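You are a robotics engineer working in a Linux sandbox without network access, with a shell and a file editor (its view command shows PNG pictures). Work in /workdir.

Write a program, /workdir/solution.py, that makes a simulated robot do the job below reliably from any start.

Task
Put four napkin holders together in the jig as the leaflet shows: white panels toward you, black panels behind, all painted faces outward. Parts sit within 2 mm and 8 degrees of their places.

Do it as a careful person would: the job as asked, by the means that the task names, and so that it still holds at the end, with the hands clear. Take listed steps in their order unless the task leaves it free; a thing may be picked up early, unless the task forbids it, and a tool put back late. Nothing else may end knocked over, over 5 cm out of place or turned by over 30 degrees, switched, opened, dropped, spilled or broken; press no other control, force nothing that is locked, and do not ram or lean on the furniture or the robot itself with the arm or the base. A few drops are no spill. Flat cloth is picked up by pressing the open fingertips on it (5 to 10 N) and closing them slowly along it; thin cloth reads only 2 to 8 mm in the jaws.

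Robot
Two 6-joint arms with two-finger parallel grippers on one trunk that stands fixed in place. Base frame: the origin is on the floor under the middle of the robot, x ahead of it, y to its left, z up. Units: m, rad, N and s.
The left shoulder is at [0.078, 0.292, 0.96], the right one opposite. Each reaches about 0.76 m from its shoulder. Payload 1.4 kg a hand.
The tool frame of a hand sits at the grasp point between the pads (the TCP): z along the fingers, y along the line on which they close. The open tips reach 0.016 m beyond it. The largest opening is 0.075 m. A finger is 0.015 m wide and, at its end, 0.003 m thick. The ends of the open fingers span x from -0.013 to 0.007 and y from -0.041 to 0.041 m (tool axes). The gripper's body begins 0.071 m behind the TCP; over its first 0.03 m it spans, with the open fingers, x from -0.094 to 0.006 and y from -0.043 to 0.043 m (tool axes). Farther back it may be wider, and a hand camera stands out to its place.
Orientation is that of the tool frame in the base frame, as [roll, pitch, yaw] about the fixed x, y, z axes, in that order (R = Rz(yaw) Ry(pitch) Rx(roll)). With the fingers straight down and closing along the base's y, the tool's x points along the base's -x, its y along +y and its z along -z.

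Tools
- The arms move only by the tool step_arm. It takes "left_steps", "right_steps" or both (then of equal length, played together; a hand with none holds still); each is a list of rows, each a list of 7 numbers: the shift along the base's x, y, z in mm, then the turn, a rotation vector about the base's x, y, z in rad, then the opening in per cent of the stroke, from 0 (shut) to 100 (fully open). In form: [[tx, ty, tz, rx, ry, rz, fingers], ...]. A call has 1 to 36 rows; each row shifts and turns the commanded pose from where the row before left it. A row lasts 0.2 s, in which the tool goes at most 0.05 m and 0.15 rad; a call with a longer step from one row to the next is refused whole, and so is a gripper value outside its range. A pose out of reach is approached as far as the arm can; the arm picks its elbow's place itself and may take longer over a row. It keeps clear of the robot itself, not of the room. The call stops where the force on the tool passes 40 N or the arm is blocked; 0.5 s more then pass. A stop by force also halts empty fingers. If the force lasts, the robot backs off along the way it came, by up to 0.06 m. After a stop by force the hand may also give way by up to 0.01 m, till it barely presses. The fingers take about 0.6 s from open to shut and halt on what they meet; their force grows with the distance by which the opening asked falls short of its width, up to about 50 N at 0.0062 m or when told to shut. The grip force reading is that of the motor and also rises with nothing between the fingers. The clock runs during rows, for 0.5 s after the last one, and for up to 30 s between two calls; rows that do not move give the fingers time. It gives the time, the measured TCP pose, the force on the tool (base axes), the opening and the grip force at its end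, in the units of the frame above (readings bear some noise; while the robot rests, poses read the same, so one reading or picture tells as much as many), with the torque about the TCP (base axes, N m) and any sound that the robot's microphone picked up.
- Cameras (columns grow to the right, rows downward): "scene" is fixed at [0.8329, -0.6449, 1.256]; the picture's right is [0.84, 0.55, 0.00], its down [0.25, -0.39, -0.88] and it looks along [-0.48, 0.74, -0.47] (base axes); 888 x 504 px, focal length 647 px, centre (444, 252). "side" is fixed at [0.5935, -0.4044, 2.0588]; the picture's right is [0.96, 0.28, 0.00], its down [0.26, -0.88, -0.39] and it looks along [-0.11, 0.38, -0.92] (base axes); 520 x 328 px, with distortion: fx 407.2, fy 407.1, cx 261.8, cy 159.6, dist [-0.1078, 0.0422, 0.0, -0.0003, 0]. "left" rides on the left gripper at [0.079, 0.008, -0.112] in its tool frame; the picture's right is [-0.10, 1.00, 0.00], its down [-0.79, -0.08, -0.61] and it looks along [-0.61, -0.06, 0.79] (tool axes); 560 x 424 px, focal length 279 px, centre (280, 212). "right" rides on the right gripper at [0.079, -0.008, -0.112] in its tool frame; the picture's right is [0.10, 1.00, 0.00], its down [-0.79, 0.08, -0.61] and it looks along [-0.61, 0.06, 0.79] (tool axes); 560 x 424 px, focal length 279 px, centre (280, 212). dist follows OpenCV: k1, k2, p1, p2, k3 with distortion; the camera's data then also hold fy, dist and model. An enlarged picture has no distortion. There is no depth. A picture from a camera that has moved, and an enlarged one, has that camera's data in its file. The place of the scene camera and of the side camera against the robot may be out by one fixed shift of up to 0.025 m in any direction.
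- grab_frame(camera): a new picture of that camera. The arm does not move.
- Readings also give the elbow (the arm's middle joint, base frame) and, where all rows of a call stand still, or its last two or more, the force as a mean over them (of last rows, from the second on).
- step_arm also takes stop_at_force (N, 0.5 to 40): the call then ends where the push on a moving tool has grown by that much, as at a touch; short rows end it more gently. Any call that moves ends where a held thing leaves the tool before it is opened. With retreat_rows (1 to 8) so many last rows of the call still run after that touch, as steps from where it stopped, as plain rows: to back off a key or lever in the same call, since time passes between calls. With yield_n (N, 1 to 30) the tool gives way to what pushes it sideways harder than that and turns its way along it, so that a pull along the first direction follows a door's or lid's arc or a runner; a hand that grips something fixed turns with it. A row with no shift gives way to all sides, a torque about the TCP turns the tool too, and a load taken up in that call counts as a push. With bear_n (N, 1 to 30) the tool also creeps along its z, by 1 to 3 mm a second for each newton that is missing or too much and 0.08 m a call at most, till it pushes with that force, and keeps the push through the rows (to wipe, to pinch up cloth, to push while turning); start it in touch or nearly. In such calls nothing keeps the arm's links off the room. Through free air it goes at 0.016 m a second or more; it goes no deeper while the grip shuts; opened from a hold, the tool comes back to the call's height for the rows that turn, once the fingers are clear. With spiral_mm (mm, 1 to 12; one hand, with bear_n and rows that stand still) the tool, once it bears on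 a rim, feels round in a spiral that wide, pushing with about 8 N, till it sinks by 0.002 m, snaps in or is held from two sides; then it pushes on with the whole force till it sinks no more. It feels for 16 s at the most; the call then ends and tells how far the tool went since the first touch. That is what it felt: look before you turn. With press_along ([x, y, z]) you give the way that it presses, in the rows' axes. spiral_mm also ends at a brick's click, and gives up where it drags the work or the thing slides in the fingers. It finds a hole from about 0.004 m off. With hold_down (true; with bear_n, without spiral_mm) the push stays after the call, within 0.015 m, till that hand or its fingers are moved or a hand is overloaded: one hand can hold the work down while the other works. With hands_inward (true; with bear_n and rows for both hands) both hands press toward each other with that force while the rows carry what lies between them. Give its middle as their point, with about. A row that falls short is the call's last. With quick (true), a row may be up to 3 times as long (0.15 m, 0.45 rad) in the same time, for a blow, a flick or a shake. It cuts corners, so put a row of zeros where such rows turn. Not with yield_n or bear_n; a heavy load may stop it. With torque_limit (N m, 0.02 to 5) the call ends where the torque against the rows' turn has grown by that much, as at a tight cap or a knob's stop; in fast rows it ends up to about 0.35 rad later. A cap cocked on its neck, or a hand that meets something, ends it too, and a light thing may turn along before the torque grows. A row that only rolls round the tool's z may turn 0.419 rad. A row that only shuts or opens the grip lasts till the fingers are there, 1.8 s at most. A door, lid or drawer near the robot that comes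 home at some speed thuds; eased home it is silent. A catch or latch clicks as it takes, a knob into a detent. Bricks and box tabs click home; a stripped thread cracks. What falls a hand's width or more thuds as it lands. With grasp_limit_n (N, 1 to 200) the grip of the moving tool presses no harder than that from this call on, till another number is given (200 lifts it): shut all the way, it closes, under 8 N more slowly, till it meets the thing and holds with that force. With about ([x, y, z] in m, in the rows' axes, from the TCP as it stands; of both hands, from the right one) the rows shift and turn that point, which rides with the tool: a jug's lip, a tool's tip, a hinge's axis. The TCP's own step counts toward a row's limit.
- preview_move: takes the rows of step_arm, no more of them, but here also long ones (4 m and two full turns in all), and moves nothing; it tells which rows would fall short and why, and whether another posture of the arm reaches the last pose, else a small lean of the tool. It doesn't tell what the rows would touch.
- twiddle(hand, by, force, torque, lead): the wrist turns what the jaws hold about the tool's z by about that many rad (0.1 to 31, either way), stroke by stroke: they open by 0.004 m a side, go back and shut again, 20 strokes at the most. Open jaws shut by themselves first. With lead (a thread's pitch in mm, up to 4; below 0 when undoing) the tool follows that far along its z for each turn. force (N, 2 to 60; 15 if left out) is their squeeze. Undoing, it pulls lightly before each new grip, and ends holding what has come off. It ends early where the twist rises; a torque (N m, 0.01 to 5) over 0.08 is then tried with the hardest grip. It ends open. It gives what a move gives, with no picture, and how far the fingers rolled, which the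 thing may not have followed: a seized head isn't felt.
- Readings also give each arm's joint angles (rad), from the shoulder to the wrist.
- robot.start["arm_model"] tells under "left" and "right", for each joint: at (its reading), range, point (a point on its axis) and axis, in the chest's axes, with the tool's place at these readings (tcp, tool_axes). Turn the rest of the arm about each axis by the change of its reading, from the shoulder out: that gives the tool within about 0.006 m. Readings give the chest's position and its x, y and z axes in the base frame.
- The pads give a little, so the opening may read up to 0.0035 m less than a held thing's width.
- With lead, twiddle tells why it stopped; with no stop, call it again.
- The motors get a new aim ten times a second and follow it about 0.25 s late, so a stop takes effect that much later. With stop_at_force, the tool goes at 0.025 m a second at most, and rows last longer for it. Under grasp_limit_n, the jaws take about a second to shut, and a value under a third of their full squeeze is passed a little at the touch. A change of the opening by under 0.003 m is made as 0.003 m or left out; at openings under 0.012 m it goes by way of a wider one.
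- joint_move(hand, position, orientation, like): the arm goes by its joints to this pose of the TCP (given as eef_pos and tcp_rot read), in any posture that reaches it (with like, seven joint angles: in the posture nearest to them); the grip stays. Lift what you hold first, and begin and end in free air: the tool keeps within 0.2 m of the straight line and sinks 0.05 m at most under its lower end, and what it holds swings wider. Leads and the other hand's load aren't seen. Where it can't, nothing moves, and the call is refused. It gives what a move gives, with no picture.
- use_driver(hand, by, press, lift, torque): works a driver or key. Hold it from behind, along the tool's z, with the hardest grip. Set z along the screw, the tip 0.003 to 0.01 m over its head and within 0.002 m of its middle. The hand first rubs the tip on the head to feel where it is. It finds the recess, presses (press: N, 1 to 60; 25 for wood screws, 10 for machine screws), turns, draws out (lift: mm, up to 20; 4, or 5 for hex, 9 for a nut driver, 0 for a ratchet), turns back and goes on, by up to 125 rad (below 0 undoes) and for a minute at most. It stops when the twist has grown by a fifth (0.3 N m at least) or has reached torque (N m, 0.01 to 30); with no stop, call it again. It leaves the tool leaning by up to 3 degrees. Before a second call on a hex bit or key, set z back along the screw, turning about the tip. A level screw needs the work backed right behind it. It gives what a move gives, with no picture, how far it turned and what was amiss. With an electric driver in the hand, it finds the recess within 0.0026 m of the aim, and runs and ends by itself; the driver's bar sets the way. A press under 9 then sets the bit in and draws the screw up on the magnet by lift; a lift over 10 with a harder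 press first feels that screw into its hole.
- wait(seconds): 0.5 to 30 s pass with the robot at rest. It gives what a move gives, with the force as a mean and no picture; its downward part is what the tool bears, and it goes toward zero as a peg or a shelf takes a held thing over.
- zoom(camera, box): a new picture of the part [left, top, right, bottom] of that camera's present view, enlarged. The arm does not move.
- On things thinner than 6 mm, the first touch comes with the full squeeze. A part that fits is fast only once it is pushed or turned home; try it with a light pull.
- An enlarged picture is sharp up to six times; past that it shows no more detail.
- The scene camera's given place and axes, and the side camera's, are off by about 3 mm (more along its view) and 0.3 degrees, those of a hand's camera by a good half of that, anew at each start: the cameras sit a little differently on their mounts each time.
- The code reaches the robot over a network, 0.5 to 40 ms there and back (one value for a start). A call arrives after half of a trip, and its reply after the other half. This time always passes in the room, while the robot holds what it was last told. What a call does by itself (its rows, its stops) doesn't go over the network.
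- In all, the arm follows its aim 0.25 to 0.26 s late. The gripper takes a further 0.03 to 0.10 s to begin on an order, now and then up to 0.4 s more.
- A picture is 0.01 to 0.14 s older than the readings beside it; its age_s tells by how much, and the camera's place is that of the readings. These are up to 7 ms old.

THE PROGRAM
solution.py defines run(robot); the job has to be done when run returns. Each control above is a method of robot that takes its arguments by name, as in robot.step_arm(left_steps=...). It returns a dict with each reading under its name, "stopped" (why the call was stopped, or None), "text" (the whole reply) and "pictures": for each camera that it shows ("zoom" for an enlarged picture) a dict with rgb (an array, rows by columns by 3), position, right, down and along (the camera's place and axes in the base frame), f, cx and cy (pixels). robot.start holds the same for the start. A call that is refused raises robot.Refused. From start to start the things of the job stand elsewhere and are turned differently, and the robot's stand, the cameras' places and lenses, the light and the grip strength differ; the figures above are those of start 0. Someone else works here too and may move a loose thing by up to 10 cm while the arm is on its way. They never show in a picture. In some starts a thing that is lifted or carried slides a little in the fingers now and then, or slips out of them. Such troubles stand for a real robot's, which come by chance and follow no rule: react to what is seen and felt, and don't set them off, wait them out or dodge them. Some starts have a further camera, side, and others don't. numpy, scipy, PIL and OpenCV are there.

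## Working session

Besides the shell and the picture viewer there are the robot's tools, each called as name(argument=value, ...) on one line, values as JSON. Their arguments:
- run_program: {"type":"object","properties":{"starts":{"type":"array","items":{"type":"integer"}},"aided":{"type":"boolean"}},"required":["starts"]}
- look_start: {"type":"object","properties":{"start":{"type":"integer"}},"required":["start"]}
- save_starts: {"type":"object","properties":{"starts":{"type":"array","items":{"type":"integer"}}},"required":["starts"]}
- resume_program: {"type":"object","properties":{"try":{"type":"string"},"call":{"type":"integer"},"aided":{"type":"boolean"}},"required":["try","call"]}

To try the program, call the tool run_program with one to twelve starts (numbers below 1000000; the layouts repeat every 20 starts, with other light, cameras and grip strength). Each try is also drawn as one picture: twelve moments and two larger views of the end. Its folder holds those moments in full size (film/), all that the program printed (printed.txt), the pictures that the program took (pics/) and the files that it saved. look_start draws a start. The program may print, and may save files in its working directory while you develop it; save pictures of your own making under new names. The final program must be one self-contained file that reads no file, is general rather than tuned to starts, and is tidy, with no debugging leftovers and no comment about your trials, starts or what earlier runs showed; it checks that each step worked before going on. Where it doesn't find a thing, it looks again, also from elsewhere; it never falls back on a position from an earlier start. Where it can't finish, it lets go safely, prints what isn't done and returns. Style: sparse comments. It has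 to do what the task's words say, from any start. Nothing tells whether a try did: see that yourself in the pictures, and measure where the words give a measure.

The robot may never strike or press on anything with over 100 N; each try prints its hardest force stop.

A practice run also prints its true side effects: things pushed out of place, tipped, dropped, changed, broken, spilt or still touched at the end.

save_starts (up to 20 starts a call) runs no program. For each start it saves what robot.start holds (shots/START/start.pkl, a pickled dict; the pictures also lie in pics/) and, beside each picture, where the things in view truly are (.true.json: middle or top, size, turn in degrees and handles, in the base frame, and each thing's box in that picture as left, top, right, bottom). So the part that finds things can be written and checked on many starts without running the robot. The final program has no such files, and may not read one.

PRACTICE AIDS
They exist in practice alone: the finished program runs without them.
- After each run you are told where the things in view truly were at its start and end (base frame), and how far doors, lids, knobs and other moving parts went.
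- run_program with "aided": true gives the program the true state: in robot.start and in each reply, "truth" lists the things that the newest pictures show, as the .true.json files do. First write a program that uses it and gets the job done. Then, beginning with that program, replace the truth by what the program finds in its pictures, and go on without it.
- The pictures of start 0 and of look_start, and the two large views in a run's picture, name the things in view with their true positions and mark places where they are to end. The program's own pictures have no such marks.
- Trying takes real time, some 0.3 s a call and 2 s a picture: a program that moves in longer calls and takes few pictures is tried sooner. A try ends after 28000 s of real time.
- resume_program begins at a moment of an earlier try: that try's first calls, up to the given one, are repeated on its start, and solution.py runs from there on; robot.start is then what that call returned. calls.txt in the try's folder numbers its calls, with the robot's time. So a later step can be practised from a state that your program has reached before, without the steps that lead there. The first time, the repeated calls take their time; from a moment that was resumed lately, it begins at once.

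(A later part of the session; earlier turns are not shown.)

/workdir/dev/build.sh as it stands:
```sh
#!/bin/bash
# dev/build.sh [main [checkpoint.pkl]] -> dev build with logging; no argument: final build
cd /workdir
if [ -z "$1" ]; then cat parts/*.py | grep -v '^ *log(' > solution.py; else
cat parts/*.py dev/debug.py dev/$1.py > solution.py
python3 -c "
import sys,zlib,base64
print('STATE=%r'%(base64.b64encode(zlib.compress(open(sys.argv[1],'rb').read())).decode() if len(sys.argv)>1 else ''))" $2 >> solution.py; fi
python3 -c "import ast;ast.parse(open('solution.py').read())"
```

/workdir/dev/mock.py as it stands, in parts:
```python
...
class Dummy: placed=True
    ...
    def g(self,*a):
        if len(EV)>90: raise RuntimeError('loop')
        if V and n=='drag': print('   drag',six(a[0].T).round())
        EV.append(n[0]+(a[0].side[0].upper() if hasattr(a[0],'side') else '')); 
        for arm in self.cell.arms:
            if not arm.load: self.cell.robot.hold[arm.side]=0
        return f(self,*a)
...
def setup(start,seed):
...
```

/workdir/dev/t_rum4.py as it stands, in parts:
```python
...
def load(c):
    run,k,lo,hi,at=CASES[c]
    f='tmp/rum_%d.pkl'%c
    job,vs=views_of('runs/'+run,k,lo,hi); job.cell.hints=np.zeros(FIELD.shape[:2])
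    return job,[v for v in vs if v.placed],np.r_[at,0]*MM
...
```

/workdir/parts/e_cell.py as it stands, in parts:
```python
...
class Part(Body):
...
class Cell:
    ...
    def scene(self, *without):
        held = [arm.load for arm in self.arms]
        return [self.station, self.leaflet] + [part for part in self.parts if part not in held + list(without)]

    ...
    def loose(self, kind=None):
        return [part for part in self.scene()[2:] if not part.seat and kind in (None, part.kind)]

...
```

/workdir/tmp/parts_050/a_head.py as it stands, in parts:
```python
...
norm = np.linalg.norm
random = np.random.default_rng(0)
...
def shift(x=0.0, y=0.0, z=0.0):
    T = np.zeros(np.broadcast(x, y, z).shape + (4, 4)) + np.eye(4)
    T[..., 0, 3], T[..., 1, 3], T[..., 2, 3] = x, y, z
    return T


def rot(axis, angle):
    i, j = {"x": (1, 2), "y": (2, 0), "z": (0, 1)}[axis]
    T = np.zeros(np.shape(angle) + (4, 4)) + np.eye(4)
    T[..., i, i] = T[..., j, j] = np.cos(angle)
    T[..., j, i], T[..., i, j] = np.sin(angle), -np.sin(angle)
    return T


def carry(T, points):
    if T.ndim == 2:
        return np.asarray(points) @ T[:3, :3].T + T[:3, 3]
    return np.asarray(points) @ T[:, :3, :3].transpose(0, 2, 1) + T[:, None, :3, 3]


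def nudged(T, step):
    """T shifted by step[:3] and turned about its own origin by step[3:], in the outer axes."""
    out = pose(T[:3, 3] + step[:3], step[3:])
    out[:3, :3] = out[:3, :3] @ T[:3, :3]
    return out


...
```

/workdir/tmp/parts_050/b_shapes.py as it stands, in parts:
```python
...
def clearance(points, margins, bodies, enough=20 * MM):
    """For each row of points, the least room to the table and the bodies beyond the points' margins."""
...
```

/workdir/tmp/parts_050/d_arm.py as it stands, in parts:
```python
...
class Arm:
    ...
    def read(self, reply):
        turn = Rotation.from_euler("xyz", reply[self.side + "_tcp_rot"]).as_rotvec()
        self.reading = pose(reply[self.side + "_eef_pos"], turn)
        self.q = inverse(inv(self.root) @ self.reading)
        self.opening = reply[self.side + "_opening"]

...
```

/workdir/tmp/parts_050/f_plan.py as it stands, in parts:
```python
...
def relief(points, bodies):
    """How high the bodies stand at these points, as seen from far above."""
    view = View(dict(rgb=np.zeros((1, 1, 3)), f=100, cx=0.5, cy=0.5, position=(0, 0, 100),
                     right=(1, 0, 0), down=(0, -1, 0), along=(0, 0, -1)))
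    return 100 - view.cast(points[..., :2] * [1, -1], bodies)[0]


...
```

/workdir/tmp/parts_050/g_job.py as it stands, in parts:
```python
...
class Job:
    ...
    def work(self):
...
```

```bash
cd /workdir && cat dev/mock.py; ls dev
```

```text
"""Kinematic dry run of the whole job from true layouts."""
exec(open('dev/lib.py').read())
import traceback, collections
V=os.environ.get('V'); LEANP=float(os.environ.get('LEANP',0))
def log(*a):
    if V and a[0] in('CHOOSE','HOLD','SETBACK'): print('   ',*a)
    if a[0]=='SETBACK': EV.append('!'+str(a[1])[:40])
class Robot:
    class Refused(Exception): pass
    def wait(s,seconds): return s.step_arm()
    def __init__(s,start):
        s.start=Fake(start).start; s.hold={}; s.t=0
        s.T={h:pose(s.start[h+'_eef_pos'],Rotation.from_euler('xyz',s.start[h+'_tcp_rot']).as_rotvec()) for h in('left','right')}; s.o={'left':.075,'right':.075}
    def step_arm(s,**k):
        for h in s.T:
            for r in k.get(h+'_steps',[]):
                assert norm(r[:3])<=50 and norm(r[3:6])<=.15,r
                s.T[h]=nudged(s.T[h],np.r_[np.array(r[:3])*MM,r[3:6]]); s.o[h]=r[6]*.00075; s.t+=.2
        s.t+=.5; out={'stopped':None}
        for h in s.T: out.update({h+'_eef_pos':s.T[h][:3,3],h+'_tcp_rot':Rotation.from_matrix(s.T[h][:3,:3]).as_euler('xyz'),h+'_opening':max(s.o[h],s.hold.get(h,0))})
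        return out
class Dummy: placed=True
Arm.locate=lambda s,b=None:Dummy(); Arm.shoot=lambda s,b=None:Dummy()
def refit(self,part,views,priors,others=()):
    if part not in [a.load for a in self.arms]:
        for p in JOB.places:
            if p.kind==part.kind and not p.part:
                for T in p.variants():
                    if amiss(T,part.T)<.008: part.T=T
        if part.seat and part.kind!='base' and random.uniform()<LEANP: part.T=nudged(part.seat.T,np.r_[0,0,0,.08,0,0])
    return True
Cell.refit=refit; Cell.ground=lambda *a:None; Cell.forget=lambda *a:None
_clasp=Job.clasp
def clasp(self,arm,part,width): self.cell.robot.hold[arm.side]=width-.001; _clasp(self,arm,part,width)
Job.clasp=clasp
def wrap(n,f):
    def g(self,*a):
        if len(EV)>90: raise RuntimeError('loop')
        if V and n=='drag': print('   drag',six(a[0].T).round())
        EV.append(n[0]+(a[0].side[0].upper() if hasattr(a[0],'side') else '')); 
        for arm in self.cell.arms:
            if not arm.load: self.cell.robot.hold[arm.side]=0
        return f(self,*a)
    setattr(Job,n,g)
for n in('pick','insert','hand_over','lay_down','drag','right'): wrap(n,getattr(Job,n))
def setup(start,seed):
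    global JOB,EV,random
    random=np.random.default_rng(seed); EV=[]
    w=pickle.load(open(f'tmp/lay_{start}.pkl','rb'))
    JOB=job=Job(Robot(start)); cell=job.cell; cell.rig=Rig(w['station'],False)
    for arm in cell.arms: cell.rig.state[arm.block][:9]=random.normal(size=9)*np.r_[.8,.6,.6,2.8,1.6,2.2,.3,.3,.3]*DEG+np.r_[[0]*6,.2,.5,.6]*DEG
    if seed>=20: cell.rig.state[:2]=random.normal(size=2)*.007
    cell.leaflet=Body(leaflet_solids(),w['leaflet']); cell.parts+=[Part('base',T) for T in w['bases']]
    return job
if __name__=='__main__':
  for a in sys.argv[1:]:
    job=setup(int(a)%20,int(a)); t=time.time(); r='ok'
    try: job.work()
    except Setback as e: r='GAVE UP'
    except Exception: traceback.print_exc(); r='CRASH'
    print(a,r,'%.0fs sim %.0f'%(time.time()-t,job.cell.robot.t),' '.join(EV).replace('iL','iL|').replace('iR','iR|').replace('| ','|')[:330],flush=True)
D.json
ba.py
build.sh
cal.pkl
debug.py
ed.py
ex_base.py
glide.py
kcal.py
kin0.py
lay.py
lg.sh
lib.py
main_b.py
main_d.py
main_h.py
main_survey.py
main_t.py
main_x.py
mklay.py
mkworld.py
mock.py
mockall.sh
model0.py
mont.py
old
ov.py
rect.py
score.py
t1.py
t2.py
t_acc.py
t_bases.py
t_black.py
t_black2.py
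t_cap.py
t_coax.py
t_coax2.py
t_col.py
t_collect.py
t_dims.py
t_dims2.py
t_drag.py
t_drop.py
t_end.py
t_err.py
t_face.py
t_far.py
t_glide.py
t_gone.py
t_grip.py
t_guard.py
t_guard2.py
t_gyr.py
t_hint.py
t_lay2.py
t_lying.py
t_meet.py
t_near.py
t_near2.py
t_noview.py
t_nv2.py
t_nv3.py
t_plan.py
t_prev.py
t_prev2.py
t_push.py
t_q.py
t_reach.py
t_reg.py
t_rim2.py
t_rimstat.py
t_rum.py
t_rum2.py
t_rum3.py
t_rum4.py
t_rum5.py
t_self.py
t_setter.py
t_short.py
t_side.py
t_srch.py
t_states.py
t_station.py
t_stats.py
t_strokes.py
t_swivel.py
t_table.py
t_top.py
t_tray.py
t_verify.py
t_view.py
tips.py
```

```bash
cd /workdir && cat dev/lib.py | head -60; cat dev/mklay.py; python3 - <<'EOF'
exec(open('dev/lib.py').read())
for s in range(20):
    w=pickle.load(open(f'tmp/lay_{s}.pkl','rb'))
    T=w['station']
    print(s, T[:2,3].round(3), round(math.degrees(math.atan2(T[1,0],T[0,0]))), ' | '.join('%4.0f %4.0f z%2.0f y%4.0f t%2.0f'%(*(B[:3,3]*1e3), math.degrees(math.atan2(B[1,0],B[0,0])), math.degrees(math.acos(min(1,B[2,2])))) for B in w['bases']), ' L', (w['leaflet'][:2,3]*1e3).round())
EOF
```

```text
import glob, json, pickle, sys, time, os
for f in sorted(glob.glob('/workdir/parts/*.py')): exec(open(f).read())
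from PIL import Image
np.set_printoptions(precision=2, suppress=True, linewidth=170)
U = np.repeat([1000, 1 / DEG], 3)
def six(T): return gap(np.eye(4), T) * U
def picture(path):
    p = json.load(open(path[:-4] + '.json')); p['rgb'] = np.array(Image.open(path).convert('RGB')); return p
class Fake:
    def __init__(s, start): s.start = pickle.load(open(f'/workdir/shots/{start}/start.pkl', 'rb'))
class Loader(pickle.Unpickler):
    def persistent_load(self, k): return None if k == "robot" else globals()[k]
def _noview(d):
    v = View.__new__(View); v.__dict__.update(d); v.covers = []; v.rgb = np.zeros((v.size[1], v.size[0], 3), np.float32); return v
def checkpoint(path): return Loader(open(path, 'rb')).load()[0]
def replay(cell, arm, path, locate=True):
    v = View(picture(path)); q = inverse(inv(arm.root) @ v.stated @ inv(inv(arm.reading0) @ arm.lens.stated)); cell.rig.moved(arm, q - arm.q); arm.q = q
    cell.shoot = lambda *a: v; cell.sync()
    return arm.locate() if locate else arm.place_view(v)
def prepare(cell, start):
    s = Fake(start % 20).start
    for arm in cell.arms: arm.reading0 = pose(s[arm.side + '_eef_pos'], Rotation.from_euler('xyz', s[arm.side + '_tcp_rot']).as_rotvec())
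@functools.cache
def pic_index(run):
    fs = sorted(glob.glob(f'{run}/pics/*.json')); fs = [f for f in fs if 'true' not in f]
    js = [json.load(open(f)) for f in fs]
    return fs, np.array([[*j['position'], *j['along'], *j['right'], j['f'] / 1e3, j['cx'] / 1e3, j['cy'] / 1e3] for j in js])
def load_fit(run, n):
    views, covers, body, T, scene, prior, share, count = Loader(open(f'{run}/f{n:04d}.pkl', 'rb')).load()
    fs, keys = pic_index(run)
    for v, c in zip(views, covers):
        v.covers = c; d = abs(keys - np.r_[v.stated[:3, 3], v.stated[:3, 2], v.stated[:3, 0], v.f / 1e3, (v.centre + .5) / 1e3]).max(1)
        if d.min() < 3e-4: v.file = fs[d.argmin()]; v.rgb = View(picture(v.file[:-5] + '.png')).rgb
        else: print('no picture', v.name, d.min())
    return views, body, T, scene, prior, share, count
def wire(view, bodies, scene):
    im = np.clip(view.rgb[..., ::-1], 0, 255).astype(np.uint8).copy()
    for b, col in zip(bodies, [(0, 255, 255), (0, 0, 255), (255, 255, 0), (255, 0, 255)] * 9):
        p, _ = outline(view, b, 4)
        if len(p):
            for x in view.project(p[view.shows(p, scene, .4 * MM)])[0]: cv2.circle(im, tuple(np.rint(x * 16).astype(int)), 12, col, -1, cv2.LINE_AA, 4)
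    return im
def pics_by_call(run):
    import re
    names = sorted({n for n in re.findall(r"\b([lrs]\d+z?)\b", open(f'{run}/log.txt').read())}, key=lambda n: int(n.strip('lrsz')))
    fs = [f for f in sorted(glob.glob(f'{run}/pics/*.png'), key=lambda f: int(os.path.basename(f).split('_')[0])) if not os.path.basename(f).startswith('000')]
    eye = json.load(open(glob.glob(f'{run}/pics/*_scene.json')[0]))['position']
    names = [n for n in names if n[0] != 's']; fs = [f for f in fs if norm(np.subtract(json.load(open(f[:-4] + '.json'))['position'], eye)) > .01]
    assert len(names) == len(fs), (len(names), len(fs))
    return dict(zip(names, fs))
def prepare(cell, start):
    s = Fake(start % 20).start
    for arm in cell.arms: arm.nominal = inv(pose(s[arm.side + '_eef_pos'], Rotation.from_euler('xyz', s[arm.side + '_tcp_rot']).as_rotvec())) @ View(s['pictures'][arm.side]).stated
def replay(cell, arm, path, locate=True):
    v = View(picture(path)); q = inverse(inv(arm.root) @ v.stated @ inv(arm.nominal)); cell.rig.moved(arm, q - arm.q); arm.q = q
    cell.shoot = lambda *a: v; cell.sync()
    return arm.locate() if locate else arm.place_view(v)
def draw(view, targets, scene, spacing=5):
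    im = np.clip(view.rgb[..., ::-1], 0, 255).astype(np.uint8).copy(); im = cv2.resize(im, None, fx=3, fy=3, interpolation=cv2.INTER_CUBIC)
    e = Edges(view, targets, scene, 3, spacing)
exec(open('dev/lib.py').read())
sys.path.insert(0,'dev')
from lay import layout
for s in range(20):
    w=pickle.load(open(f'tmp/w_start{s}/world.pkl','rb')); S=w['station']
    T=layout(s)[0]; lf=[t for t in T if 'leaflet' in t['name'] or 'instr' in t['name']]
    L=w['leaflet']
    if lf:
        t=lf[0]; p=carry(inv(S),t['centre']); yaw=(t['yaw']*DEG-math.atan2(S[1,0],S[0,0])+math.pi/2)%math.pi-math.pi/2
        L2=shift(p[0],p[1])@rot('z',yaw)@shift(y=-.0965)
    else: L2=L
    bases=[X for k,X in w['parts'] if k=='base']
    print(s,len(bases),six(L)[[0,1,5]].round(),six(L2)[[0,1,5]].round(),[tuple(six(b)[[0,1,2,5]].round().astype(int).tolist()) for b in bases])
    pickle.dump(dict(station=S,leaflet=L2,bases=bases),open(f'tmp/lay_{s}.pkl','wb'))
0 [0.47 0.12] -45 -299  143 z 6 y-146 t 0 |  -97   49 z22 y -43 t 0 |   98   -9 z22 y-136 t 0 |  266 -157 z 6 y  15 t 0  L [ 89. 228.]
1 [ 0.46 -0.3 ] -90  -87  -53 z22 y-133 t 0 | -201  124 z 6 y-172 t 0 |  240 -154 z 6 y -21 t 0 |   64   48 z22 y -66 t 0  L [ 91. 186.]
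2 [0.47 0.05] -45 -105   59 z22 y -71 t 0 | -295  131 z 6 y  22 t 0 |  279 -154 z 6 y -80 t 0 |  425  -72 z19 y -42 t14  L [ 44. 157.]
3 [0.47 0.05] -45 -101 -130 z16 y 121 t10 | -371  109 z14 y 155 t10 |   52  -50 z22 y 114 t 0 |  194 -159 z 6 y 164 t 0  L [ -1. 208.]
4 [0.47 0.05] -45  -86  -49 z22 y  -5 t 0 | -364  144 z 6 y -92 t 0 |   81  -32 z21 y-146 t 4 |  274 -163 z 6 y 148 t 0  L [  0. 110.]
5 [0.43 0.08] -45 -308  138 z 6 y 164 t 0 | -375   46 z21 y  -2 t 0 |   55   14 z22 y-148 t 0 |  259 -165 z 6 y  96 t 0  L [  0. 110.]
6 [0.47 0.05] -45 -400  127 z 6 y-164 t 0 | -375   47 z21 y  -2 t 0 |  349  -70 z19 y-173 t11 |  164 -140 z 6 y-100 t 0  L [-99. 130.]
7 [ 0.46 -0.3 ] -90 -363  138 z 6 y -22 t 0 | -375   47 z21 y  -2 t 0 |  458  -50 z14 y  -1 t10 |  393  126 z14 y -79 t 9  L [  0. 110.]
8 [0.43 0.08] -45  -80 -101 z20 y-117 t16 | -316  130 z 6 y  -1 t 0 |   40  -28 z22 y-145 t 0 |  343   77 z20 y-100 t24  L [-25. 142.]
9 [0.47 0.05] -45 -339  139 z 6 y -27 t 0 |  -83  -21 z22 y-175 t 0 |  134   47 z22 y -80 t 0 |  122 -165 z 6 y  96 t 0  L [-17. 196.]
10 [0.47 0.05] -45  -74  105 z19 y-151 t17 | -114   -1 z22 y-169 t 0 |  221 -155 z 6 y 102 t 0 |  350 -105 z13 y-156 t18  L [-55. 225.]
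11 [0.47 0.05] -45  -73  124 z 6 y-177 t 0 | -333  116 z15 y -86 t10 |  397   40 z17 y -96 t16 |  122  -84 z22 y -95 t 0  L [-72. 209.]
12 [0.47 0.05] -45 -113 -155 z 6 y -22 t 0 | -375   47 z21 y  -2 t 0 |  447  -42 z15 y  -2 t11 |  149 -171 z 6 y 166 t 0  L [ -7. 222.]
13 [0.43 0.15] -45 -111  106 z19 y  85 t15 | -366  122 z 7 y  86 t 2 |  372 -124 z 8 y  63 t 2 |   93  -43 z22 y 170 t 0  L [-54. 219.]
14 [0.43 0.15] -45  -64  -51 z22 y  23 t 0 | -369  138 z 6 y -86 t 0 |  467  -17 z 6 y  86 t 0 |   97  -17 z22 y -86 t 0  L [ 55. 198.]
15 [0.47 0.05] -45  -93 -101 z20 y  98 t16 |  -50   52 z22 y -49 t 0 |  427  -91 z18 y -23 t14 |  260 -154 z 6 y-117 t 0  L [ 33. 191.]
16 [0.47 0.12] -45 -134  -17 z22 y -90 t 0 | -304  126 z 6 y -12 t 0 |   77 -160 z 6 y -72 t 0 |   45  -35 z22 y-121 t 0  L [  4. 202.]
17 [0.43 0.15] -45 -123 -154 z 6 y  85 t 0 | -299  140 z 6 y-170 t 0 |  266 -138 z 6 y 152 t 0 |  404    3 z19 y 106 t15  L [126. 167.]
18 [ 0.46 -0.3 ] -90 -375  -45 z21 y   2 t 0 | -288  159 z 6 y  44 t 0 |  460  -71 z14 y -16 t 9 |   85   35 z22 y-149 t 0  L [ -6. 187.]
19 [0.47 0.05] -45  -74   26 z22 y -54 t 0 | -375   47 z21 y  -2 t 0 |  103  -68 z22 y-142 t 0 |  453   18 z14 y 114 t11  L [-52. 129.]
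```

```bash
cd /workdir && cat > dev/t_rand.py <<'EOF'
"""Bases-only dry run with one base put down at random near where such bases have lain."""
import sys
args=sys.argv[1:]; sys.argv=sys.argv[:1]; __name__='x'
exec(open('dev/mock.py').read())
LAY=[pickle.load(open(f'tmp/lay_{s}.pkl','rb')) for s in range(20)]
def reach(w,B):
    p=(w['station']@B)[:2,3]; return min(norm(p-[.078,y]) for y in(.292,-.292))
R=np.array([reach(w,B) for w in LAY for B in w['bases']])
if not args: print(np.sort(R)[-14:].round(3)); sys.exit()
def rest(cell,x,y,yaw):
    p=Part('base',shift(x,y,.0055)@rot('z',yaw)); g=carry(p.top,p.underside); g[:,2]=relief(g,cell.scene())
    if g[:,2].max()>.02: return
    pl=ConvexHull(np.vstack([g,[x,y,-1]])-[x,y,0]).equations; pl=pl[pl[:,2]>.1]
    *n,o=pl[np.argmax(pl[:,3]/pl[:,2])]
    if n[2]<.9: return
    return nudged(shift(x,y)@rot('z',yaw),np.r_[0,0,(.0055-o)/n[2],np.cross([0,0,1],n)])
for seed in range(int(args[0]),int(args[1])):
    rng=np.random.default_rng(seed); s=seed%20; job=setup(s,seed); cell=job.cell
    k=rng.integers(4); old=cell.parts.pop(8+k)
    while True:
        same=[B for w in LAY for B in w['bases'] if B[0,3]*old.T[0,3]>0]
        x,y=same[rng.integers(len(same))][:2,3]+rng.normal(size=2)*.025
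        T=rest(cell,x,y,rng.uniform(-3.14,3.14))
        if T is None or reach(LAY[s],T)>R.max()+.005 or y<-.175 or abs(x)>.48: continue
        p=Part('base',T); pts=carry(T,p.underside)
        if clearance((pts*[1,1,0]+[0,0,.03])[None],0,cell.scene()[1:])[0]<.012: continue
        if min(clearance((pts*[1,1,0]+[0,0,o.T[2,3]])[None],0,[o])[0] if 0 else norm(pts[:,None,:2]-carry(o.T,o.underside)[:,:2],axis=2).min() for o in cell.loose('base'))<.012: continue
        break
    cell.parts.append(p); job.steps=job.steps[:1]; Job.inspect=lambda s:True; t=time.time(); r='ok'
    d='L%d (%.0f,%.0f y%.0f t%.0f) r%.2f'%(s,x*1e3,y*1e3,math.degrees(math.atan2(T[1,0],T[0,0])),math.degrees(math.acos(min(1,T[2,2]))),reach(LAY[s],T))
    try: job.work()
    except Setback as e: r='GAVEUP'
    except Exception as e: r='CRASH '+repr(e)
    print(seed,r,'%.0fs'%(time.time()-t),d,' '.join(EV)[:200],flush=True)
EOF
python3 dev/t_rand.py; (OMP_NUM_THREADS=1 timeout 1500 python3 dev/t_rand.py 1000 1100 > tmp/r1.txt 2>&1 &  OMP_NUM_THREADS=1 timeout 1500 python3 dev/t_rand.py 1100 1200 > tmp/r2.txt 2>&1 &) ; sleep 550; cat tmp/r1.txt tmp/r2.txt | awk '{print $2}' | sort | uniq -c; cat tmp/r1.txt tmp/r2.txt | grep -E "GAVE|CRASH|!|Error" | cut -c1-250
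```

```text
[0.57 0.57 0.59 0.59 0.61 0.63 0.64 0.65 0.66 0.68 0.68 0.68 0.71 0.73]
     85 ok
```

```bash
cd /workdir && sleep 560; cat tmp/r1.txt tmp/r2.txt | awk '{print $2}' | sort | uniq -c; cat tmp/r1.txt tmp/r2.txt | grep -E "GAVE|CRASH|!|Error" | cut -c1-250; cat tmp/r1.txt tmp/r2.txt | awk '{n=gsub(/(^| )d( |$)/," "); print n}' | sort | uniq -c; cat tmp/r1.txt tmp/r2.txt | grep -E "d d d d" | cut -c1-200
```

```text
      1 GAVEUP
    172 ok
1057 GAVEUP 44s L17 (346,92 y-118 t13) r0.72 pL iL pR lR pL iL pL lL pL iL d d d !a base part lies out of reach d d !a base part lies out of reach d !a base part lies out of reach d !a base part lies out of reach d !a base part lies out of reach
    104 0
     43 1
     19 2
      3 3
      1 4
      2 6
      1 8
1006 ok 22s L6 (434,29 y-52 t13) r0.72 pL iL pR iR pL iL d d d d pR lR pL iL
1039 ok 25s L19 (238,-141 y71 t11) r0.47 pL iL pR iR pL lL pL iL d d d d pR lR pL iL
1059 ok 25s L19 (49,-126 y-151 t10) r0.40 pL iL pL iL pL lL pL iL d d d d pR lR pL iL
1118 ok 212s L18 (428,129 y-176 t0) r0.68 pR iR pR iR pL lL pR iR d d d d d d d d d d d d d d d pR iR
1135 ok 55s L15 (384,54 y79 t14) r0.71 pL iL pL iL d d d pR iR d d d d d d d pR lR pL iL
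1139 ok 23s L19 (-361,149 y143 t0) r0.27 pL iL pR iR pL iL d d d d pR lR pL iL
1172 ok 44s L12 (422,40 y-176 t15) r0.72 pL iL pL iL d d d pR lR pR iR d d d d pR lR pL iL
```

```bash
cd /workdir && pkill -f t_rand; cat tmp/r1.txt tmp/r2.txt | awk '{print $2}' | sort | uniq -c; (V=1 OMP_NUM_THREADS=1 timeout 500 python3 dev/t_rand.py 1118 1119 2>&1 | grep -E "drag|^1118" > tmp/a.txt & V=1 OMP_NUM_THREADS=1 timeout 500 python3 dev/t_rand.py 1057 1058 2>&1 | grep -E "drag|^1057" > tmp/b.txt; V=1 OMP_NUM_THREADS=1 timeout 500 python3 dev/t_rand.py 1135 1136 2>&1 | grep -E "drag|^1135" > tmp/c.txt; wait); cut -c1-120 tmp/a.txt tmp/b.txt tmp/c.txt
```

```text
      1 GAVEUP
    175 ok
   drag [ 428.  129.    6.   -0.   -0. -176.]
   drag [ 380.  129.    6.   -0.   -0. -176.]
   drag [ 354.  139.    6.   -0.   -0. -176.]
   drag [ 328.  129.    6.   -0.   -0. -176.]
   drag [ 300.  129.    6.   -0.   -0. -176.]
   drag [ 326.  119.    6.   -0.   -0. -176.]
   drag [ 354.  119.    6.   -0.   -0. -176.]
   drag [ 326.  119.    6.   -0.   -0. -176.]
   drag [ 310.  119.    6.   -0.   -0. -179.]
   drag [ 289.  137.    6.   -0.   -0. -179.]
   drag [ 149.  137.    6.   -0.   -0. -179.]
   drag [ 122.  127.    6.   -0.   -0. -179.]
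   drag [  94.  127.    6.   -0.   -0. -179.]
   drag [  66.  127.    6.   -0.   -0. -179.]
   drag [ -8. 130.   6.   0.   0. 173.]
1118 ok 181s L18 (428,129 y-176 t0) r0.68 pR iR pR iR pL lL pR iR d d d d d d d d d d d d d d d pR iR
   drag [ 346.   92.   17.  -13.   -8. -117.]
   drag [ 335.   98.   17.  -10.  -11. -124.]
   drag [ 343.  111.   15.  -12.   -7. -120.]
   drag [ 343.  111.   15.  -12.   -7. -120.]
   drag [ 351.  124.   13.   -9.   -6. -116.]
   drag [ 351.  124.   13.   -9.   -6. -116.]
   drag [ 351.  124.   13.   -9.   -6. -116.]
   drag [ 351.  124.   13.   -9.   -6. -116.]
   drag [ 351.  124.   13.   -9.   -6. -116.]
   drag [ 351.  124.   13.   -9.   -6. -116.]
   drag [ 351.  124.   13.   -9.   -6. -116.]
   drag [ 351.  124.   13.   -9.   -6. -116.]
   drag [ 351.  124.   13.   -9.   -6. -116.]
   drag [ 351.  124.   13.   -9.   -6. -116.]
   drag [ 351.  124.   13.   -9.   -6. -116.]
   drag [ 351.  124.   13.   -9.   -6. -116.]
   drag [ 351.  124.   13.   -9.   -6. -116.]
   drag [ 351.  124.   13.   -9.   -6. -116.]
1057 GAVEUP 43s L17 (346,92 y-118 t13) r0.72 pL iL pR lR pL iL pL lL pL iL d d d !a base part lies out of reach d d !a b
   drag [384.  54.  15. -12. -10.  79.]
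   drag [377.  15.   9.  -0.  -0.  79.]
   drag [427. -91.  18.  13.   5. -24.]
   drag [374.  31.   9.   0.   0.  79.]
   drag [377.  46.   9.   0.   0.  81.]
   drag [380.  62.   9.  -0.  -0.  81.]
   drag [377.  46.   9.   0.   0.  81.]
   drag [379.  61.   9.   0.   0.  85.]
   drag [376.  45.   9.   0.   0.  85.]
   drag [369.   6.   9.  -0.   0.  85.]
1135 ok 53s L15 (384,54 y79 t14) r0.71 pL iL pL iL d d d pR iR d d d d d d d pR lR pL iL
```

```bash
cd /workdir && dev/build.sh main_t
```

```text
(no output)
```

run_program(starts=[260,261,263,264,265,266,267,269,271,272,279,282])

```text
start 260: the program ran to its end; ended at 1336 s after 769 calls; force stops 0; side effects: none; picture: runs/052_start260/film.png
truly, at the start (base frame, m): white panel middle [0.257, 0.229, 0.783], turned -45.0 degrees; white panel middle [0.291, 0.262, 0.783], turned -45.0 degrees; white panel middle [0.324, 0.296, 0.783], turned -45.0 degrees; white panel middle [0.358, 0.33, 0.783], turned -45.0 degrees; white base middle [0.36, 0.429, 0.743], turned 169.0 degrees; white base middle [0.436, 0.22, 0.759], turned -88.0 degrees; black panel middle [0.582, -0.097, 0.783], turned -45.0 degrees; black panel middle [0.616, -0.063, 0.783], turned -45.0 degrees; black panel middle [0.649, -0.029, 0.783], turned -45.0 degrees; black panel middle [0.683, 0.005, 0.783], turned -45.0 degrees; white base middle [0.533, 0.041, 0.759], turned 179.0 degrees; white base middle [0.547, -0.182, 0.743], turned -30.0 degrees
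truly, at the end (base frame, m): white panel middle [0.443, 0.181, 0.789], turned -45.0 degrees; white panel middle [0.378, 0.116, 0.789], turned -45.0 degrees; white panel middle [0.535, 0.09, 0.789], turned -45.0 degrees; white panel middle [0.469, 0.025, 0.789], turned -45.0 degrees; white base middle [0.457, 0.195, 0.755], turned 135.0 degrees; white base middle [0.392, 0.13, 0.755], turned -45.0 degrees; black panel middle [0.498, 0.054, 0.789], turned 135.0 degrees; black panel middle [0.407, 0.145, 0.789], turned 135.0 degrees; black panel middle [0.563, 0.119, 0.789], turned 135.0 degrees; black panel middle [0.472, 0.209, 0.789], turned 135.0 degrees; white base middle [0.483, 0.039, 0.755], turned 135.0 degrees; white base middle [0.549, 0.104, 0.755], turned -45.0 degrees
DONE
cpu 112 setbacks: ['c169 a base part is no longer where it was']

start 261: the program ran to its end; ended at 1037 s after 672 calls; force stops 0; side effects: none; picture: runs/052_start261/film.png
truly, at the start (base frame, m): white panel middle [0.393, -0.07, 0.783], turned -90.0 degrees; white panel middle [0.441, -0.07, 0.783], turned -90.0 degrees; white panel middle [0.489, -0.07, 0.783], turned -90.0 degrees; white panel middle [0.537, -0.07, 0.783], turned -90.0 degrees; white base middle [0.411, -0.213, 0.759], turned 137.0 degrees; white base middle [0.588, -0.099, 0.743], turned 98.0 degrees; black panel middle [0.392, -0.53, 0.783], turned -90.0 degrees; black panel middle [0.44, -0.53, 0.783], turned -90.0 degrees; black panel middle [0.488, -0.53, 0.783], turned -90.0 degrees; black panel middle [0.536, -0.53, 0.783], turned -90.0 degrees; white base middle [0.311, -0.54, 0.743], turned -111.0 degrees; white base middle [0.512, -0.364, 0.759], turned -156.0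 degrees
truly, at the end (base frame, m): white panel middle [0.491, -0.235, 0.789], turned -90.0 degrees; white panel middle [0.491, -0.365, 0.789], turned -90.0 degrees; white panel middle [0.4, -0.237, 0.789], turned -90.0 degrees; white panel middle [0.399, -0.364, 0.789], turned -91.0 degrees; white base middle [0.419, -0.364, 0.755], turned 89.0 degrees; white base middle [0.511, -0.365, 0.755], turned -90.0 degrees; black panel middle [0.439, -0.365, 0.789], turned 89.0 degrees; black panel middle [0.44, -0.237, 0.789], turned 90.0 degrees; black panel middle [0.532, -0.365, 0.789], turned 90.0 degrees; black panel middle [0.531, -0.235, 0.789], turned 90.0 degrees; white base middle [0.511, -0.236, 0.755], turned 90.0 degrees; white base middle [0.419, -0.237, 0.755], turned -90.0 degrees
DONE
cpu 111 setbacks: []

start 263: the program ran to its end; ended at 1355 s after 732 calls; force stops 0; side effects: none; picture: runs/052_start263/film.png
truly, at the start (base frame, m): white panel middle [0.257, 0.158, 0.783], turned -45.0 degrees; white panel middle [0.291, 0.192, 0.783], turned -45.0 degrees; white panel middle [0.324, 0.226, 0.783], turned -45.0 degrees; white panel middle [0.358, 0.26, 0.783], turned -45.0 degrees; white base middle [0.307, 0.026, 0.753], turned 76.0 degrees; white base middle [0.284, 0.385, 0.751], turned 110.0 degrees; black panel middle [0.582, -0.168, 0.783], turned -45.0 degrees; black panel middle [0.616, -0.134, 0.783], turned -45.0 degrees; black panel middle [0.65, -0.1, 0.783], turned -45.0 degrees; black panel middle [0.683, -0.066, 0.783], turned -45.0 degrees; white base middle [0.472, -0.026, 0.759], turned 69.0 degrees; white base middle [0.495, -0.203, 0.743], turned 119.0 degrees; leaflet middle [0.663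, 0.278, 0.873], turned -29.0 degrees
truly, at the end (base frame, m): white panel middle [0.443, 0.109, 0.789], turned -45.0 degrees; white panel middle [0.535, 0.019, 0.789], turned -45.0 degrees; white panel middle [0.378, 0.045, 0.789], turned -46.0 degrees; white panel middle [0.47, -0.046, 0.789], turned -45.0 degrees; white base middle [0.457, 0.123, 0.755], turned 135.0 degrees; white base middle [0.549, 0.033, 0.755], turned -45.0 degrees; black panel middle [0.498, -0.017, 0.789], turned 135.0 degrees; black panel middle [0.407, 0.073, 0.789], turned 135.0 degrees; black panel middle [0.563, 0.048, 0.789], turned 135.0 degrees; black panel middle [0.472, 0.138, 0.789], turned 135.0 degrees; white base middle [0.392, 0.059, 0.755], turned 134.0 degrees; white base middle [0.484, -0.032, 0.755], turned -45.0 degrees
DONE
cpu 123 setbacks: ['c120 a base part is no longer where it was']

start 264: the program ran to its end; ended at 1281 s after 720 calls; force stops 0; side effects: none; picture: runs/052_start264/film.png
truly, at the start (base frame, m): white panel middle [0.257, 0.158, 0.783], turned -45.0 degrees; white panel middle [0.291, 0.192, 0.783], turned -45.0 degrees; white panel middle [0.325, 0.226, 0.783], turned -45.0 degrees; white panel middle [0.358, 0.26, 0.783], turned -45.0 degrees; white base middle [0.375, 0.072, 0.759], turned -50.0 degrees; white base middle [0.315, 0.405, 0.743], turned -137.0 degrees; black panel middle [0.582, -0.168, 0.783], turned -45.0 degrees; black panel middle [0.616, -0.134, 0.783], turned -45.0 degrees; black panel middle [0.649, -0.1, 0.783], turned -45.0 degrees; black panel middle [0.683, -0.066, 0.783], turned -45.0 degrees; white base middle [0.505, -0.035, 0.758], turned 169.0 degrees; white base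 middle [0.549, -0.263, 0.743], turned 103.0 degrees; leaflet middle [0.704, 0.226, 0.873], turned -55.0 degrees
truly, at the end (base frame, m): white panel middle [0.444, 0.11, 0.789], turned -45.0 degrees; white panel middle [0.535, 0.019, 0.789], turned -45.0 degrees; white panel middle [0.378, 0.044, 0.789], turned -45.0 degrees; white panel middle [0.469, -0.047, 0.789], turned -45.0 degrees; white base middle [0.392, 0.059, 0.755], turned -45.0 degrees; white base middle [0.458, 0.124, 0.755], turned 135.0 degrees; black panel middle [0.498, -0.018, 0.789], turned 135.0 degrees; black panel middle [0.407, 0.073, 0.789], turned 135.0 degrees; black panel middle [0.564, 0.048, 0.789], turned 135.0 degrees; black panel middle [0.472, 0.138, 0.789], turned 135.0 degrees; white base middle [0.483, -0.032, 0.755], turned 135.0 degrees; white base middle [0.549, 0.033, 0.755], turned 135.0 degrees
DONE
cpu 116 setbacks: []

start 265: the program ran to its end; ended at 1349 s after 752 calls; force stops 0; side effects: none; picture: runs/052_start265/film.png
truly, at the start (base frame, m): white panel middle [0.221, 0.193, 0.783], turned -45.0 degrees; white panel middle [0.255, 0.227, 0.783], turned -45.0 degrees; white panel middle [0.289, 0.261, 0.783], turned -45.0 degrees; white panel middle [0.323, 0.295, 0.783], turned -45.0 degrees; white base middle [0.314, 0.396, 0.743], turned 119.0 degrees; white base middle [0.202, 0.379, 0.758], turned -47.0 degrees; black panel middle [0.546, -0.133, 0.783], turned -45.0 degrees; black panel middle [0.58, -0.099, 0.783], turned -45.0 degrees; black panel middle [0.614, -0.065, 0.783], turned -45.0 degrees; black panel middle [0.648, -0.031, 0.783], turned -45.0 degrees; white base middle [0.483, 0.052, 0.759],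 turned 167.0 degrees; white base middle [0.501, -0.219, 0.743], turned 51.0 degrees; leaflet middle [0.694, 0.184, 0.873], turned -55.0 degrees
truly, at the end (base frame, m): white panel middle [0.433, -0.011, 0.789], turned -45.0 degrees; white panel middle [0.408, 0.145, 0.789], turned -45.0 degrees; white panel middle [0.499, 0.054, 0.789], turned -45.0 degrees; white panel middle [0.344, 0.08, 0.789], turned -45.0 degrees; white base middle [0.357, 0.094, 0.755], turned 135.0 degrees; white base middle [0.513, 0.068, 0.755], turned -45.0 degrees; black panel middle [0.462, 0.018, 0.789], turned 135.0 degrees; black panel middle [0.372, 0.109, 0.789], turned 135.0 degrees; black panel middle [0.527, 0.082, 0.789], turned 135.0 degrees; black panel middle [0.437, 0.174, 0.789], turned 135.0 degrees; white base middle [0.422, 0.159, 0.755], turned 135.0 degrees; white base middle [0.448, 0.003, 0.755], turned -45.0 degrees
DONE
cpu 117 setbacks: ['c61 a base part is no longer where it was']

start 266: the program ran to its end; ended at 1737 s after 976 calls; force stops 0; side effects: none; picture: runs/052_start266/film.png
truly, at the start (base frame, m): white panel middle [0.257, 0.158, 0.783], turned -45.0 degrees; white panel middle [0.291, 0.192, 0.783], turned -45.0 degrees; white panel middle [0.324, 0.226, 0.783], turned -45.0 degrees; white panel middle [0.358, 0.26, 0.783], turned -45.0 degrees; white base middle [0.277, 0.419, 0.743], turned 151.0 degrees; white base middle [0.237, 0.344, 0.758], turned -46.0 degrees; black panel middle [0.582, -0.168, 0.783], turned -45.0 degrees; black panel middle [0.616, -0.134, 0.783], turned -45.0 degrees; black panel middle [0.65, -0.1, 0.783], turned -45.0 degrees; black panel middle [0.683, -0.066,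 0.783], turned -45.0 degrees; white base middle [0.667, -0.249, 0.756], turned 142.0 degrees; white base middle [0.487, -0.169, 0.743], turned -145.0 degrees; leaflet middle [0.566, 0.269, 0.873], turned -51.0 degrees
truly, at the end (base frame, m): white panel middle [0.444, 0.109, 0.789], turned -45.0 degrees; white panel middle [0.535, 0.019, 0.789], turned -45.0 degrees; white panel middle [0.378, 0.045, 0.789], turned -45.0 degrees; white panel middle [0.469, -0.046, 0.789], turned -45.0 degrees; white base middle [0.393, 0.059, 0.755], turned 135.0 degrees; white base middle [0.458, 0.123, 0.755], turned -45.0 degrees; black panel middle [0.497, -0.017, 0.789], turned 135.0 degrees; black panel middle [0.408, 0.073, 0.789], turned 135.0 degrees; black panel middle [0.563, 0.047, 0.789], turned 135.0 degrees; black panel middle [0.472, 0.138, 0.789], turned 135.0 degrees; white base middle [0.549, 0.033, 0.755], turned 135.0 degrees; white base middle [0.483, -0.032, 0.755], turned 135.0 degrees; leaflet middle [0.566, 0.269, 0.873], turned -51.0 degrees
DONE
cpu 139 setbacks: ['c182 a base part is no longer where it was', 'c201 the right arm is held back', 'c526 the white part lies badly in the hand', 'c654 the white part lies badly in the hand']

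start 267: the program ran to its end; ended at 1249 s after 730 calls; force stops 0; side effects: none; picture: runs/052_start267/film.png
truly, at the start (base frame, m): white panel middle [0.393, -0.07, 0.783], turned -90.0 degrees; white panel middle [0.441, -0.07, 0.783], turned -90.0 degrees; white panel middle [0.489, -0.07, 0.783], turned -90.0 degrees; white panel middle [0.537, -0.07, 0.783], turned -90.0 degrees; white base middle [0.602, 0.063, 0.743], turned -111.0 degrees; white base middle [0.511, 0.075, 0.758], turned -92.0 degrees; black panel middle [0.392, -0.53, 0.783], turned -90.0 degrees; black panel middle [0.44, -0.53, 0.783], turned -90.0 degrees; black panel middle [0.488, -0.53, 0.783], turned -90.0 degrees; black panel middle [0.536, -0.53, 0.783], turned -90.0 degrees; white base middle [0.415, -0.758, 0.751], turned -91.0 degrees; white base middle [0.59, -0.693, 0.751], turned -169.0 degrees
truly, at the end (base frame, m): white panel middle [0.491, -0.235, 0.789], turned -90.0 degrees; white panel middle [0.491, -0.365, 0.789], turned -90.0 degrees; white panel middle [0.399, -0.236, 0.789], turned -90.0 degrees; white panel middle [0.4, -0.364, 0.789], turned -90.0 degrees; white base middle [0.511, -0.364, 0.755], turned -90.0 degrees; white base middle [0.42, -0.236, 0.755], turned -90.0 degrees; black panel middle [0.44, -0.364, 0.789], turned 90.0 degrees; black panel middle [0.44, -0.235, 0.789], turned 90.0 degrees; black panel middle [0.532, -0.365, 0.789], turned 90.0 degrees; black panel middle [0.531, -0.236, 0.789], turned 90.0 degrees; white base middle [0.511, -0.235, 0.755], turned 90.0 degrees; white base middle [0.42, -0.364, 0.755], turned 90.0 degrees
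DONE
cpu 131 setbacks: []

start 269: the program ran to its end; ended at 1497 s after 815 calls; force stops 0; side effects: none; picture: runs/052_start269/film.png
truly, at the start (base frame, m): white panel middle [0.257, 0.158, 0.783], turned -45.0 degrees; white panel middle [0.291, 0.192, 0.783], turned -45.0 degrees; white panel middle [0.324, 0.226, 0.783], turned -45.0 degrees; white panel middle [0.358, 0.26, 0.783], turned -45.0 degrees; white base middle [0.329, 0.384, 0.743], turned -72.0 degrees; white base middle [0.397, 0.09, 0.759], turned 140.0 degrees; black panel middle [0.582, -0.168, 0.783], turned -45.0 degrees; black panel middle [0.616, -0.134, 0.783], turned -45.0 degrees; black panel middle [0.65, -0.1, 0.783], turned -45.0 degrees; black panel middle [0.683, -0.066, 0.783], turned -45.0 degrees; white base middle [0.598, -0.015, 0.759], turned -125.0 degrees; white base middle [0.44, -0.157, 0.743], turned 51.0 degrees; leaflet middle [0.668, 0.261, 0.873], turned -48.0 degrees
truly, at the end (base frame, m): white panel middle [0.444, 0.109, 0.789], turned -44.0 degrees; white panel middle [0.378, 0.045, 0.789], turned -45.0 degrees; white panel middle [0.535, 0.02, 0.789], turned -45.0 degrees; white panel middle [0.469, -0.046, 0.789], turned -45.0 degrees; white base middle [0.458, 0.124, 0.755], turned -44.0 degrees; white base middle [0.392, 0.059, 0.755], turned 135.0 degrees; black panel middle [0.497, -0.018, 0.789], turned 135.0 degrees; black panel middle [0.407, 0.073, 0.789], turned 135.0 degrees; black panel middle [0.563, 0.048, 0.789], turned 135.0 degrees; black panel middle [0.472, 0.138, 0.789], turned 136.0 degrees; white base middle [0.483, -0.032, 0.755], turned 135.0 degrees; white base middle [0.548, 0.033,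 0.755], turned -45.0 degrees
DONE
cpu 147 setbacks: []

start 271: the program ran to its end; ended at 1635 s after 891 calls; force stops 1, the hardest at 40 N; side effects: none; picture: runs/052_start271/film.png
truly, at the start (base frame, m): white panel middle [0.257, 0.158, 0.783], turned -45.0 degrees; white panel middle [0.291, 0.192, 0.783], turned -45.0 degrees; white panel middle [0.324, 0.226, 0.783], turned -45.0 degrees; white panel middle [0.358, 0.26, 0.783], turned -45.0 degrees; white base middle [0.506, 0.185, 0.743], turned 138.0 degrees; white base middle [0.316, 0.363, 0.752], turned -131.0 degrees; black panel middle [0.582, -0.168, 0.783], turned -45.0 degrees; black panel middle [0.616, -0.134, 0.783], turned -45.0 degrees; black panel middle [0.65, -0.1, 0.783], turned -45.0 degrees; black panel middle [0.683, -0.066, 0.783], turned -45.0 degrees; white base middle [0.78, -0.207, 0.754], turned -141.0 degrees; white base middle [0.497, -0.1, 0.759], turned -140.0 degrees; leaflet middle [0.64, 0.308, 0.873], turned -49.0 degrees
truly, at the end (base frame, m): white panel middle [0.442, 0.11, 0.789], turned -45.0 degrees; white panel middle [0.534, 0.019, 0.789], turned -45.0 degrees; white panel middle [0.378, 0.046, 0.789], turned -45.0 degrees; white panel middle [0.469, -0.046, 0.789], turned -45.0 degrees; white base middle [0.483, -0.032, 0.755], turned 135.0 degrees; white base middle [0.457, 0.124, 0.755], turned 135.0 degrees; black panel middle [0.497, -0.017, 0.789], turned 135.0 degrees; black panel middle [0.407, 0.074, 0.789], turned 135.0 degrees; black panel middle [0.563, 0.048, 0.789], turned 135.0 degrees; black panel middle [0.471, 0.138, 0.789], turned 135.0 degrees; white base middle [0.548, 0.033, 0.755], turned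 135.0 degrees; white base middle [0.392, 0.06, 0.755], turned -45.0 degrees; leaflet middle [0.64, 0.308, 0.873], turned -49.0 degrees
DONE
cpu 174 setbacks: ['c117 the right hand did not get the base part']

start 272: the program ran to its end; ended at 1379 s after 752 calls; force stops 0; side effects: none; picture: runs/052_start272/film.png
truly, at the start (base frame, m): white panel middle [0.257, 0.158, 0.783], turned -45.0 degrees; white panel middle [0.291, 0.192, 0.783], turned -45.0 degrees; white panel middle [0.325, 0.226, 0.783], turned -45.0 degrees; white panel middle [0.358, 0.26, 0.783], turned -45.0 degrees; white base middle [0.281, 0.016, 0.743], turned -67.0 degrees; white base middle [0.238, 0.344, 0.758], turned -47.0 degrees; black panel middle [0.582, -0.168, 0.783], turned -45.0 degrees; black panel middle [0.616, -0.134, 0.783], turned -45.0 degrees; black panel middle [0.649, -0.1, 0.783], turned -45.0 degrees; black panel middle [0.683, -0.066, 0.783], turned -45.0 degrees; white base middle [0.756, -0.299, 0.752], turned -47.0 degrees; white base middle [0.455, -0.18, 0.743], turned 121.0 degrees; leaflet middle [0.703, 0.261, 0.873], turned -57.0 degrees
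truly, at the end (base frame, m): white panel middle [0.444, 0.109, 0.789], turned -45.0 degrees; white panel middle [0.535, 0.019, 0.789], turned -45.0 degrees; white panel middle [0.378, 0.045, 0.789], turned -45.0 degrees; white panel middle [0.47, -0.046, 0.789], turned -45.0 degrees; white base middle [0.392, 0.059, 0.755], turned -45.0 degrees; white base middle [0.457, 0.123, 0.755], turned -45.0 degrees; black panel middle [0.498, -0.017, 0.789], turned 135.0 degrees; black panel middle [0.407, 0.073, 0.789], turned 135.0 degrees; black panel middle [0.564, 0.048, 0.789], turned 135.0 degrees; black panel middle [0.472, 0.137, 0.789], turned 135.0 degrees; white base middle [0.549, 0.033, 0.755], turned -45.0 degrees; white base middle [0.483, -0.032, 0.755], turned -45.0 degrees
DONE
cpu 127 setbacks: []

start 279: the program ran to its end; ended at 1512 s after 817 calls; force stops 0; side effects: none; picture: runs/052_start279/film.png
truly, at the start (base frame, m): white panel middle [0.257, 0.158, 0.783], turned -45.0 degrees; white panel middle [0.291, 0.192, 0.783], turned -45.0 degrees; white panel middle [0.324, 0.226, 0.783], turned -45.0 degrees; white panel middle [0.358, 0.26, 0.783], turned -45.0 degrees; white base middle [0.436, 0.117, 0.759], turned -99.0 degrees; white base middle [0.237, 0.344, 0.758], turned -46.0 degrees; black panel middle [0.582, -0.168, 0.783], turned -45.0 degrees; black panel middle [0.616, -0.134, 0.783], turned -45.0 degrees; black panel middle [0.65, -0.1, 0.783], turned -45.0 degrees; black panel middle [0.683, -0.066, 0.783], turned -45.0 degrees; white base middle [0.495, -0.075, 0.759], turned 173.0 degrees; white base middle [0.804, -0.26, 0.751], turned 69.0 degrees; leaflet middle [0.582, 0.251,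 0.873], turned -37.0 degrees
truly, at the end (base frame, m): white panel middle [0.443, 0.11, 0.789], turned -45.0 degrees; white panel middle [0.533, 0.019, 0.789], turned -45.0 degrees; white panel middle [0.378, 0.044, 0.789], turned -45.0 degrees; white panel middle [0.469, -0.045, 0.789], turned -45.0 degrees; white base middle [0.393, 0.059, 0.755], turned -45.0 degrees; white base middle [0.457, 0.124, 0.755], turned -45.0 degrees; black panel middle [0.498, -0.017, 0.789], turned 135.0 degrees; black panel middle [0.407, 0.073, 0.789], turned 135.0 degrees; black panel middle [0.562, 0.048, 0.789], turned 135.0 degrees; black panel middle [0.472, 0.138, 0.789], turned 135.0 degrees; white base middle [0.483, -0.031, 0.755], turned 135.0 degrees; white base middle [0.548, 0.033, 0.755], turned -45.0 degrees; leaflet middle [0.582, 0.251, 0.873], turned -37.0 degrees
DONE
cpu 153 setbacks: []

start 282: the program ran to its end; ended at 1498 s after 807 calls; force stops 0; side effects: none; picture: runs/052_start282/film.png
truly, at the start (base frame, m): white panel middle [0.257, 0.158, 0.783], turned -45.0 degrees; white panel middle [0.291, 0.192, 0.783], turned -45.0 degrees; white panel middle [0.325, 0.226, 0.783], turned -45.0 degrees; white panel middle [0.358, 0.26, 0.783], turned -45.0 degrees; white base middle [0.437, 0.162, 0.759], turned -116.0 degrees; white base middle [0.354, 0.347, 0.743], turned -23.0 degrees; black panel middle [0.582, -0.168, 0.783], turned -45.0 degrees; black panel middle [0.616, -0.134, 0.783], turned -45.0 degrees; black panel middle [0.649, -0.1, 0.783], turned -45.0 degrees; black panel middle [0.683, -0.066, 0.783], turned -45.0 degrees; white base middle [0.559, -0.26, 0.743], turned -125.0 degrees;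 white base middle [0.719, -0.305, 0.756], turned -87.0 degrees; leaflet middle [0.688, 0.185, 0.873], turned -52.0 degrees
truly, at the end (base frame, m): white panel middle [0.444, 0.109, 0.789], turned -45.0 degrees; white panel middle [0.534, 0.019, 0.789], turned -45.0 degrees; white panel middle [0.378, 0.045, 0.789], turned -45.0 degrees; white panel middle [0.469, -0.046, 0.789], turned -45.0 degrees; white base middle [0.393, 0.059, 0.755], turned 135.0 degrees; white base middle [0.548, 0.033, 0.755], turned -45.0 degrees; black panel middle [0.497, -0.018, 0.789], turned 135.0 degrees; black panel middle [0.407, 0.073, 0.789], turned 135.0 degrees; black panel middle [0.563, 0.048, 0.789], turned 135.0 degrees; black panel middle [0.472, 0.137, 0.789], turned 135.0 degrees; white base middle [0.483, -0.032, 0.755], turned 135.0 degrees; white base middle [0.458, 0.123, 0.755], turned -45.0 degrees
DONE
cpu 150 setbacks: ['c384 the black part is not to be made out in the hand']
```

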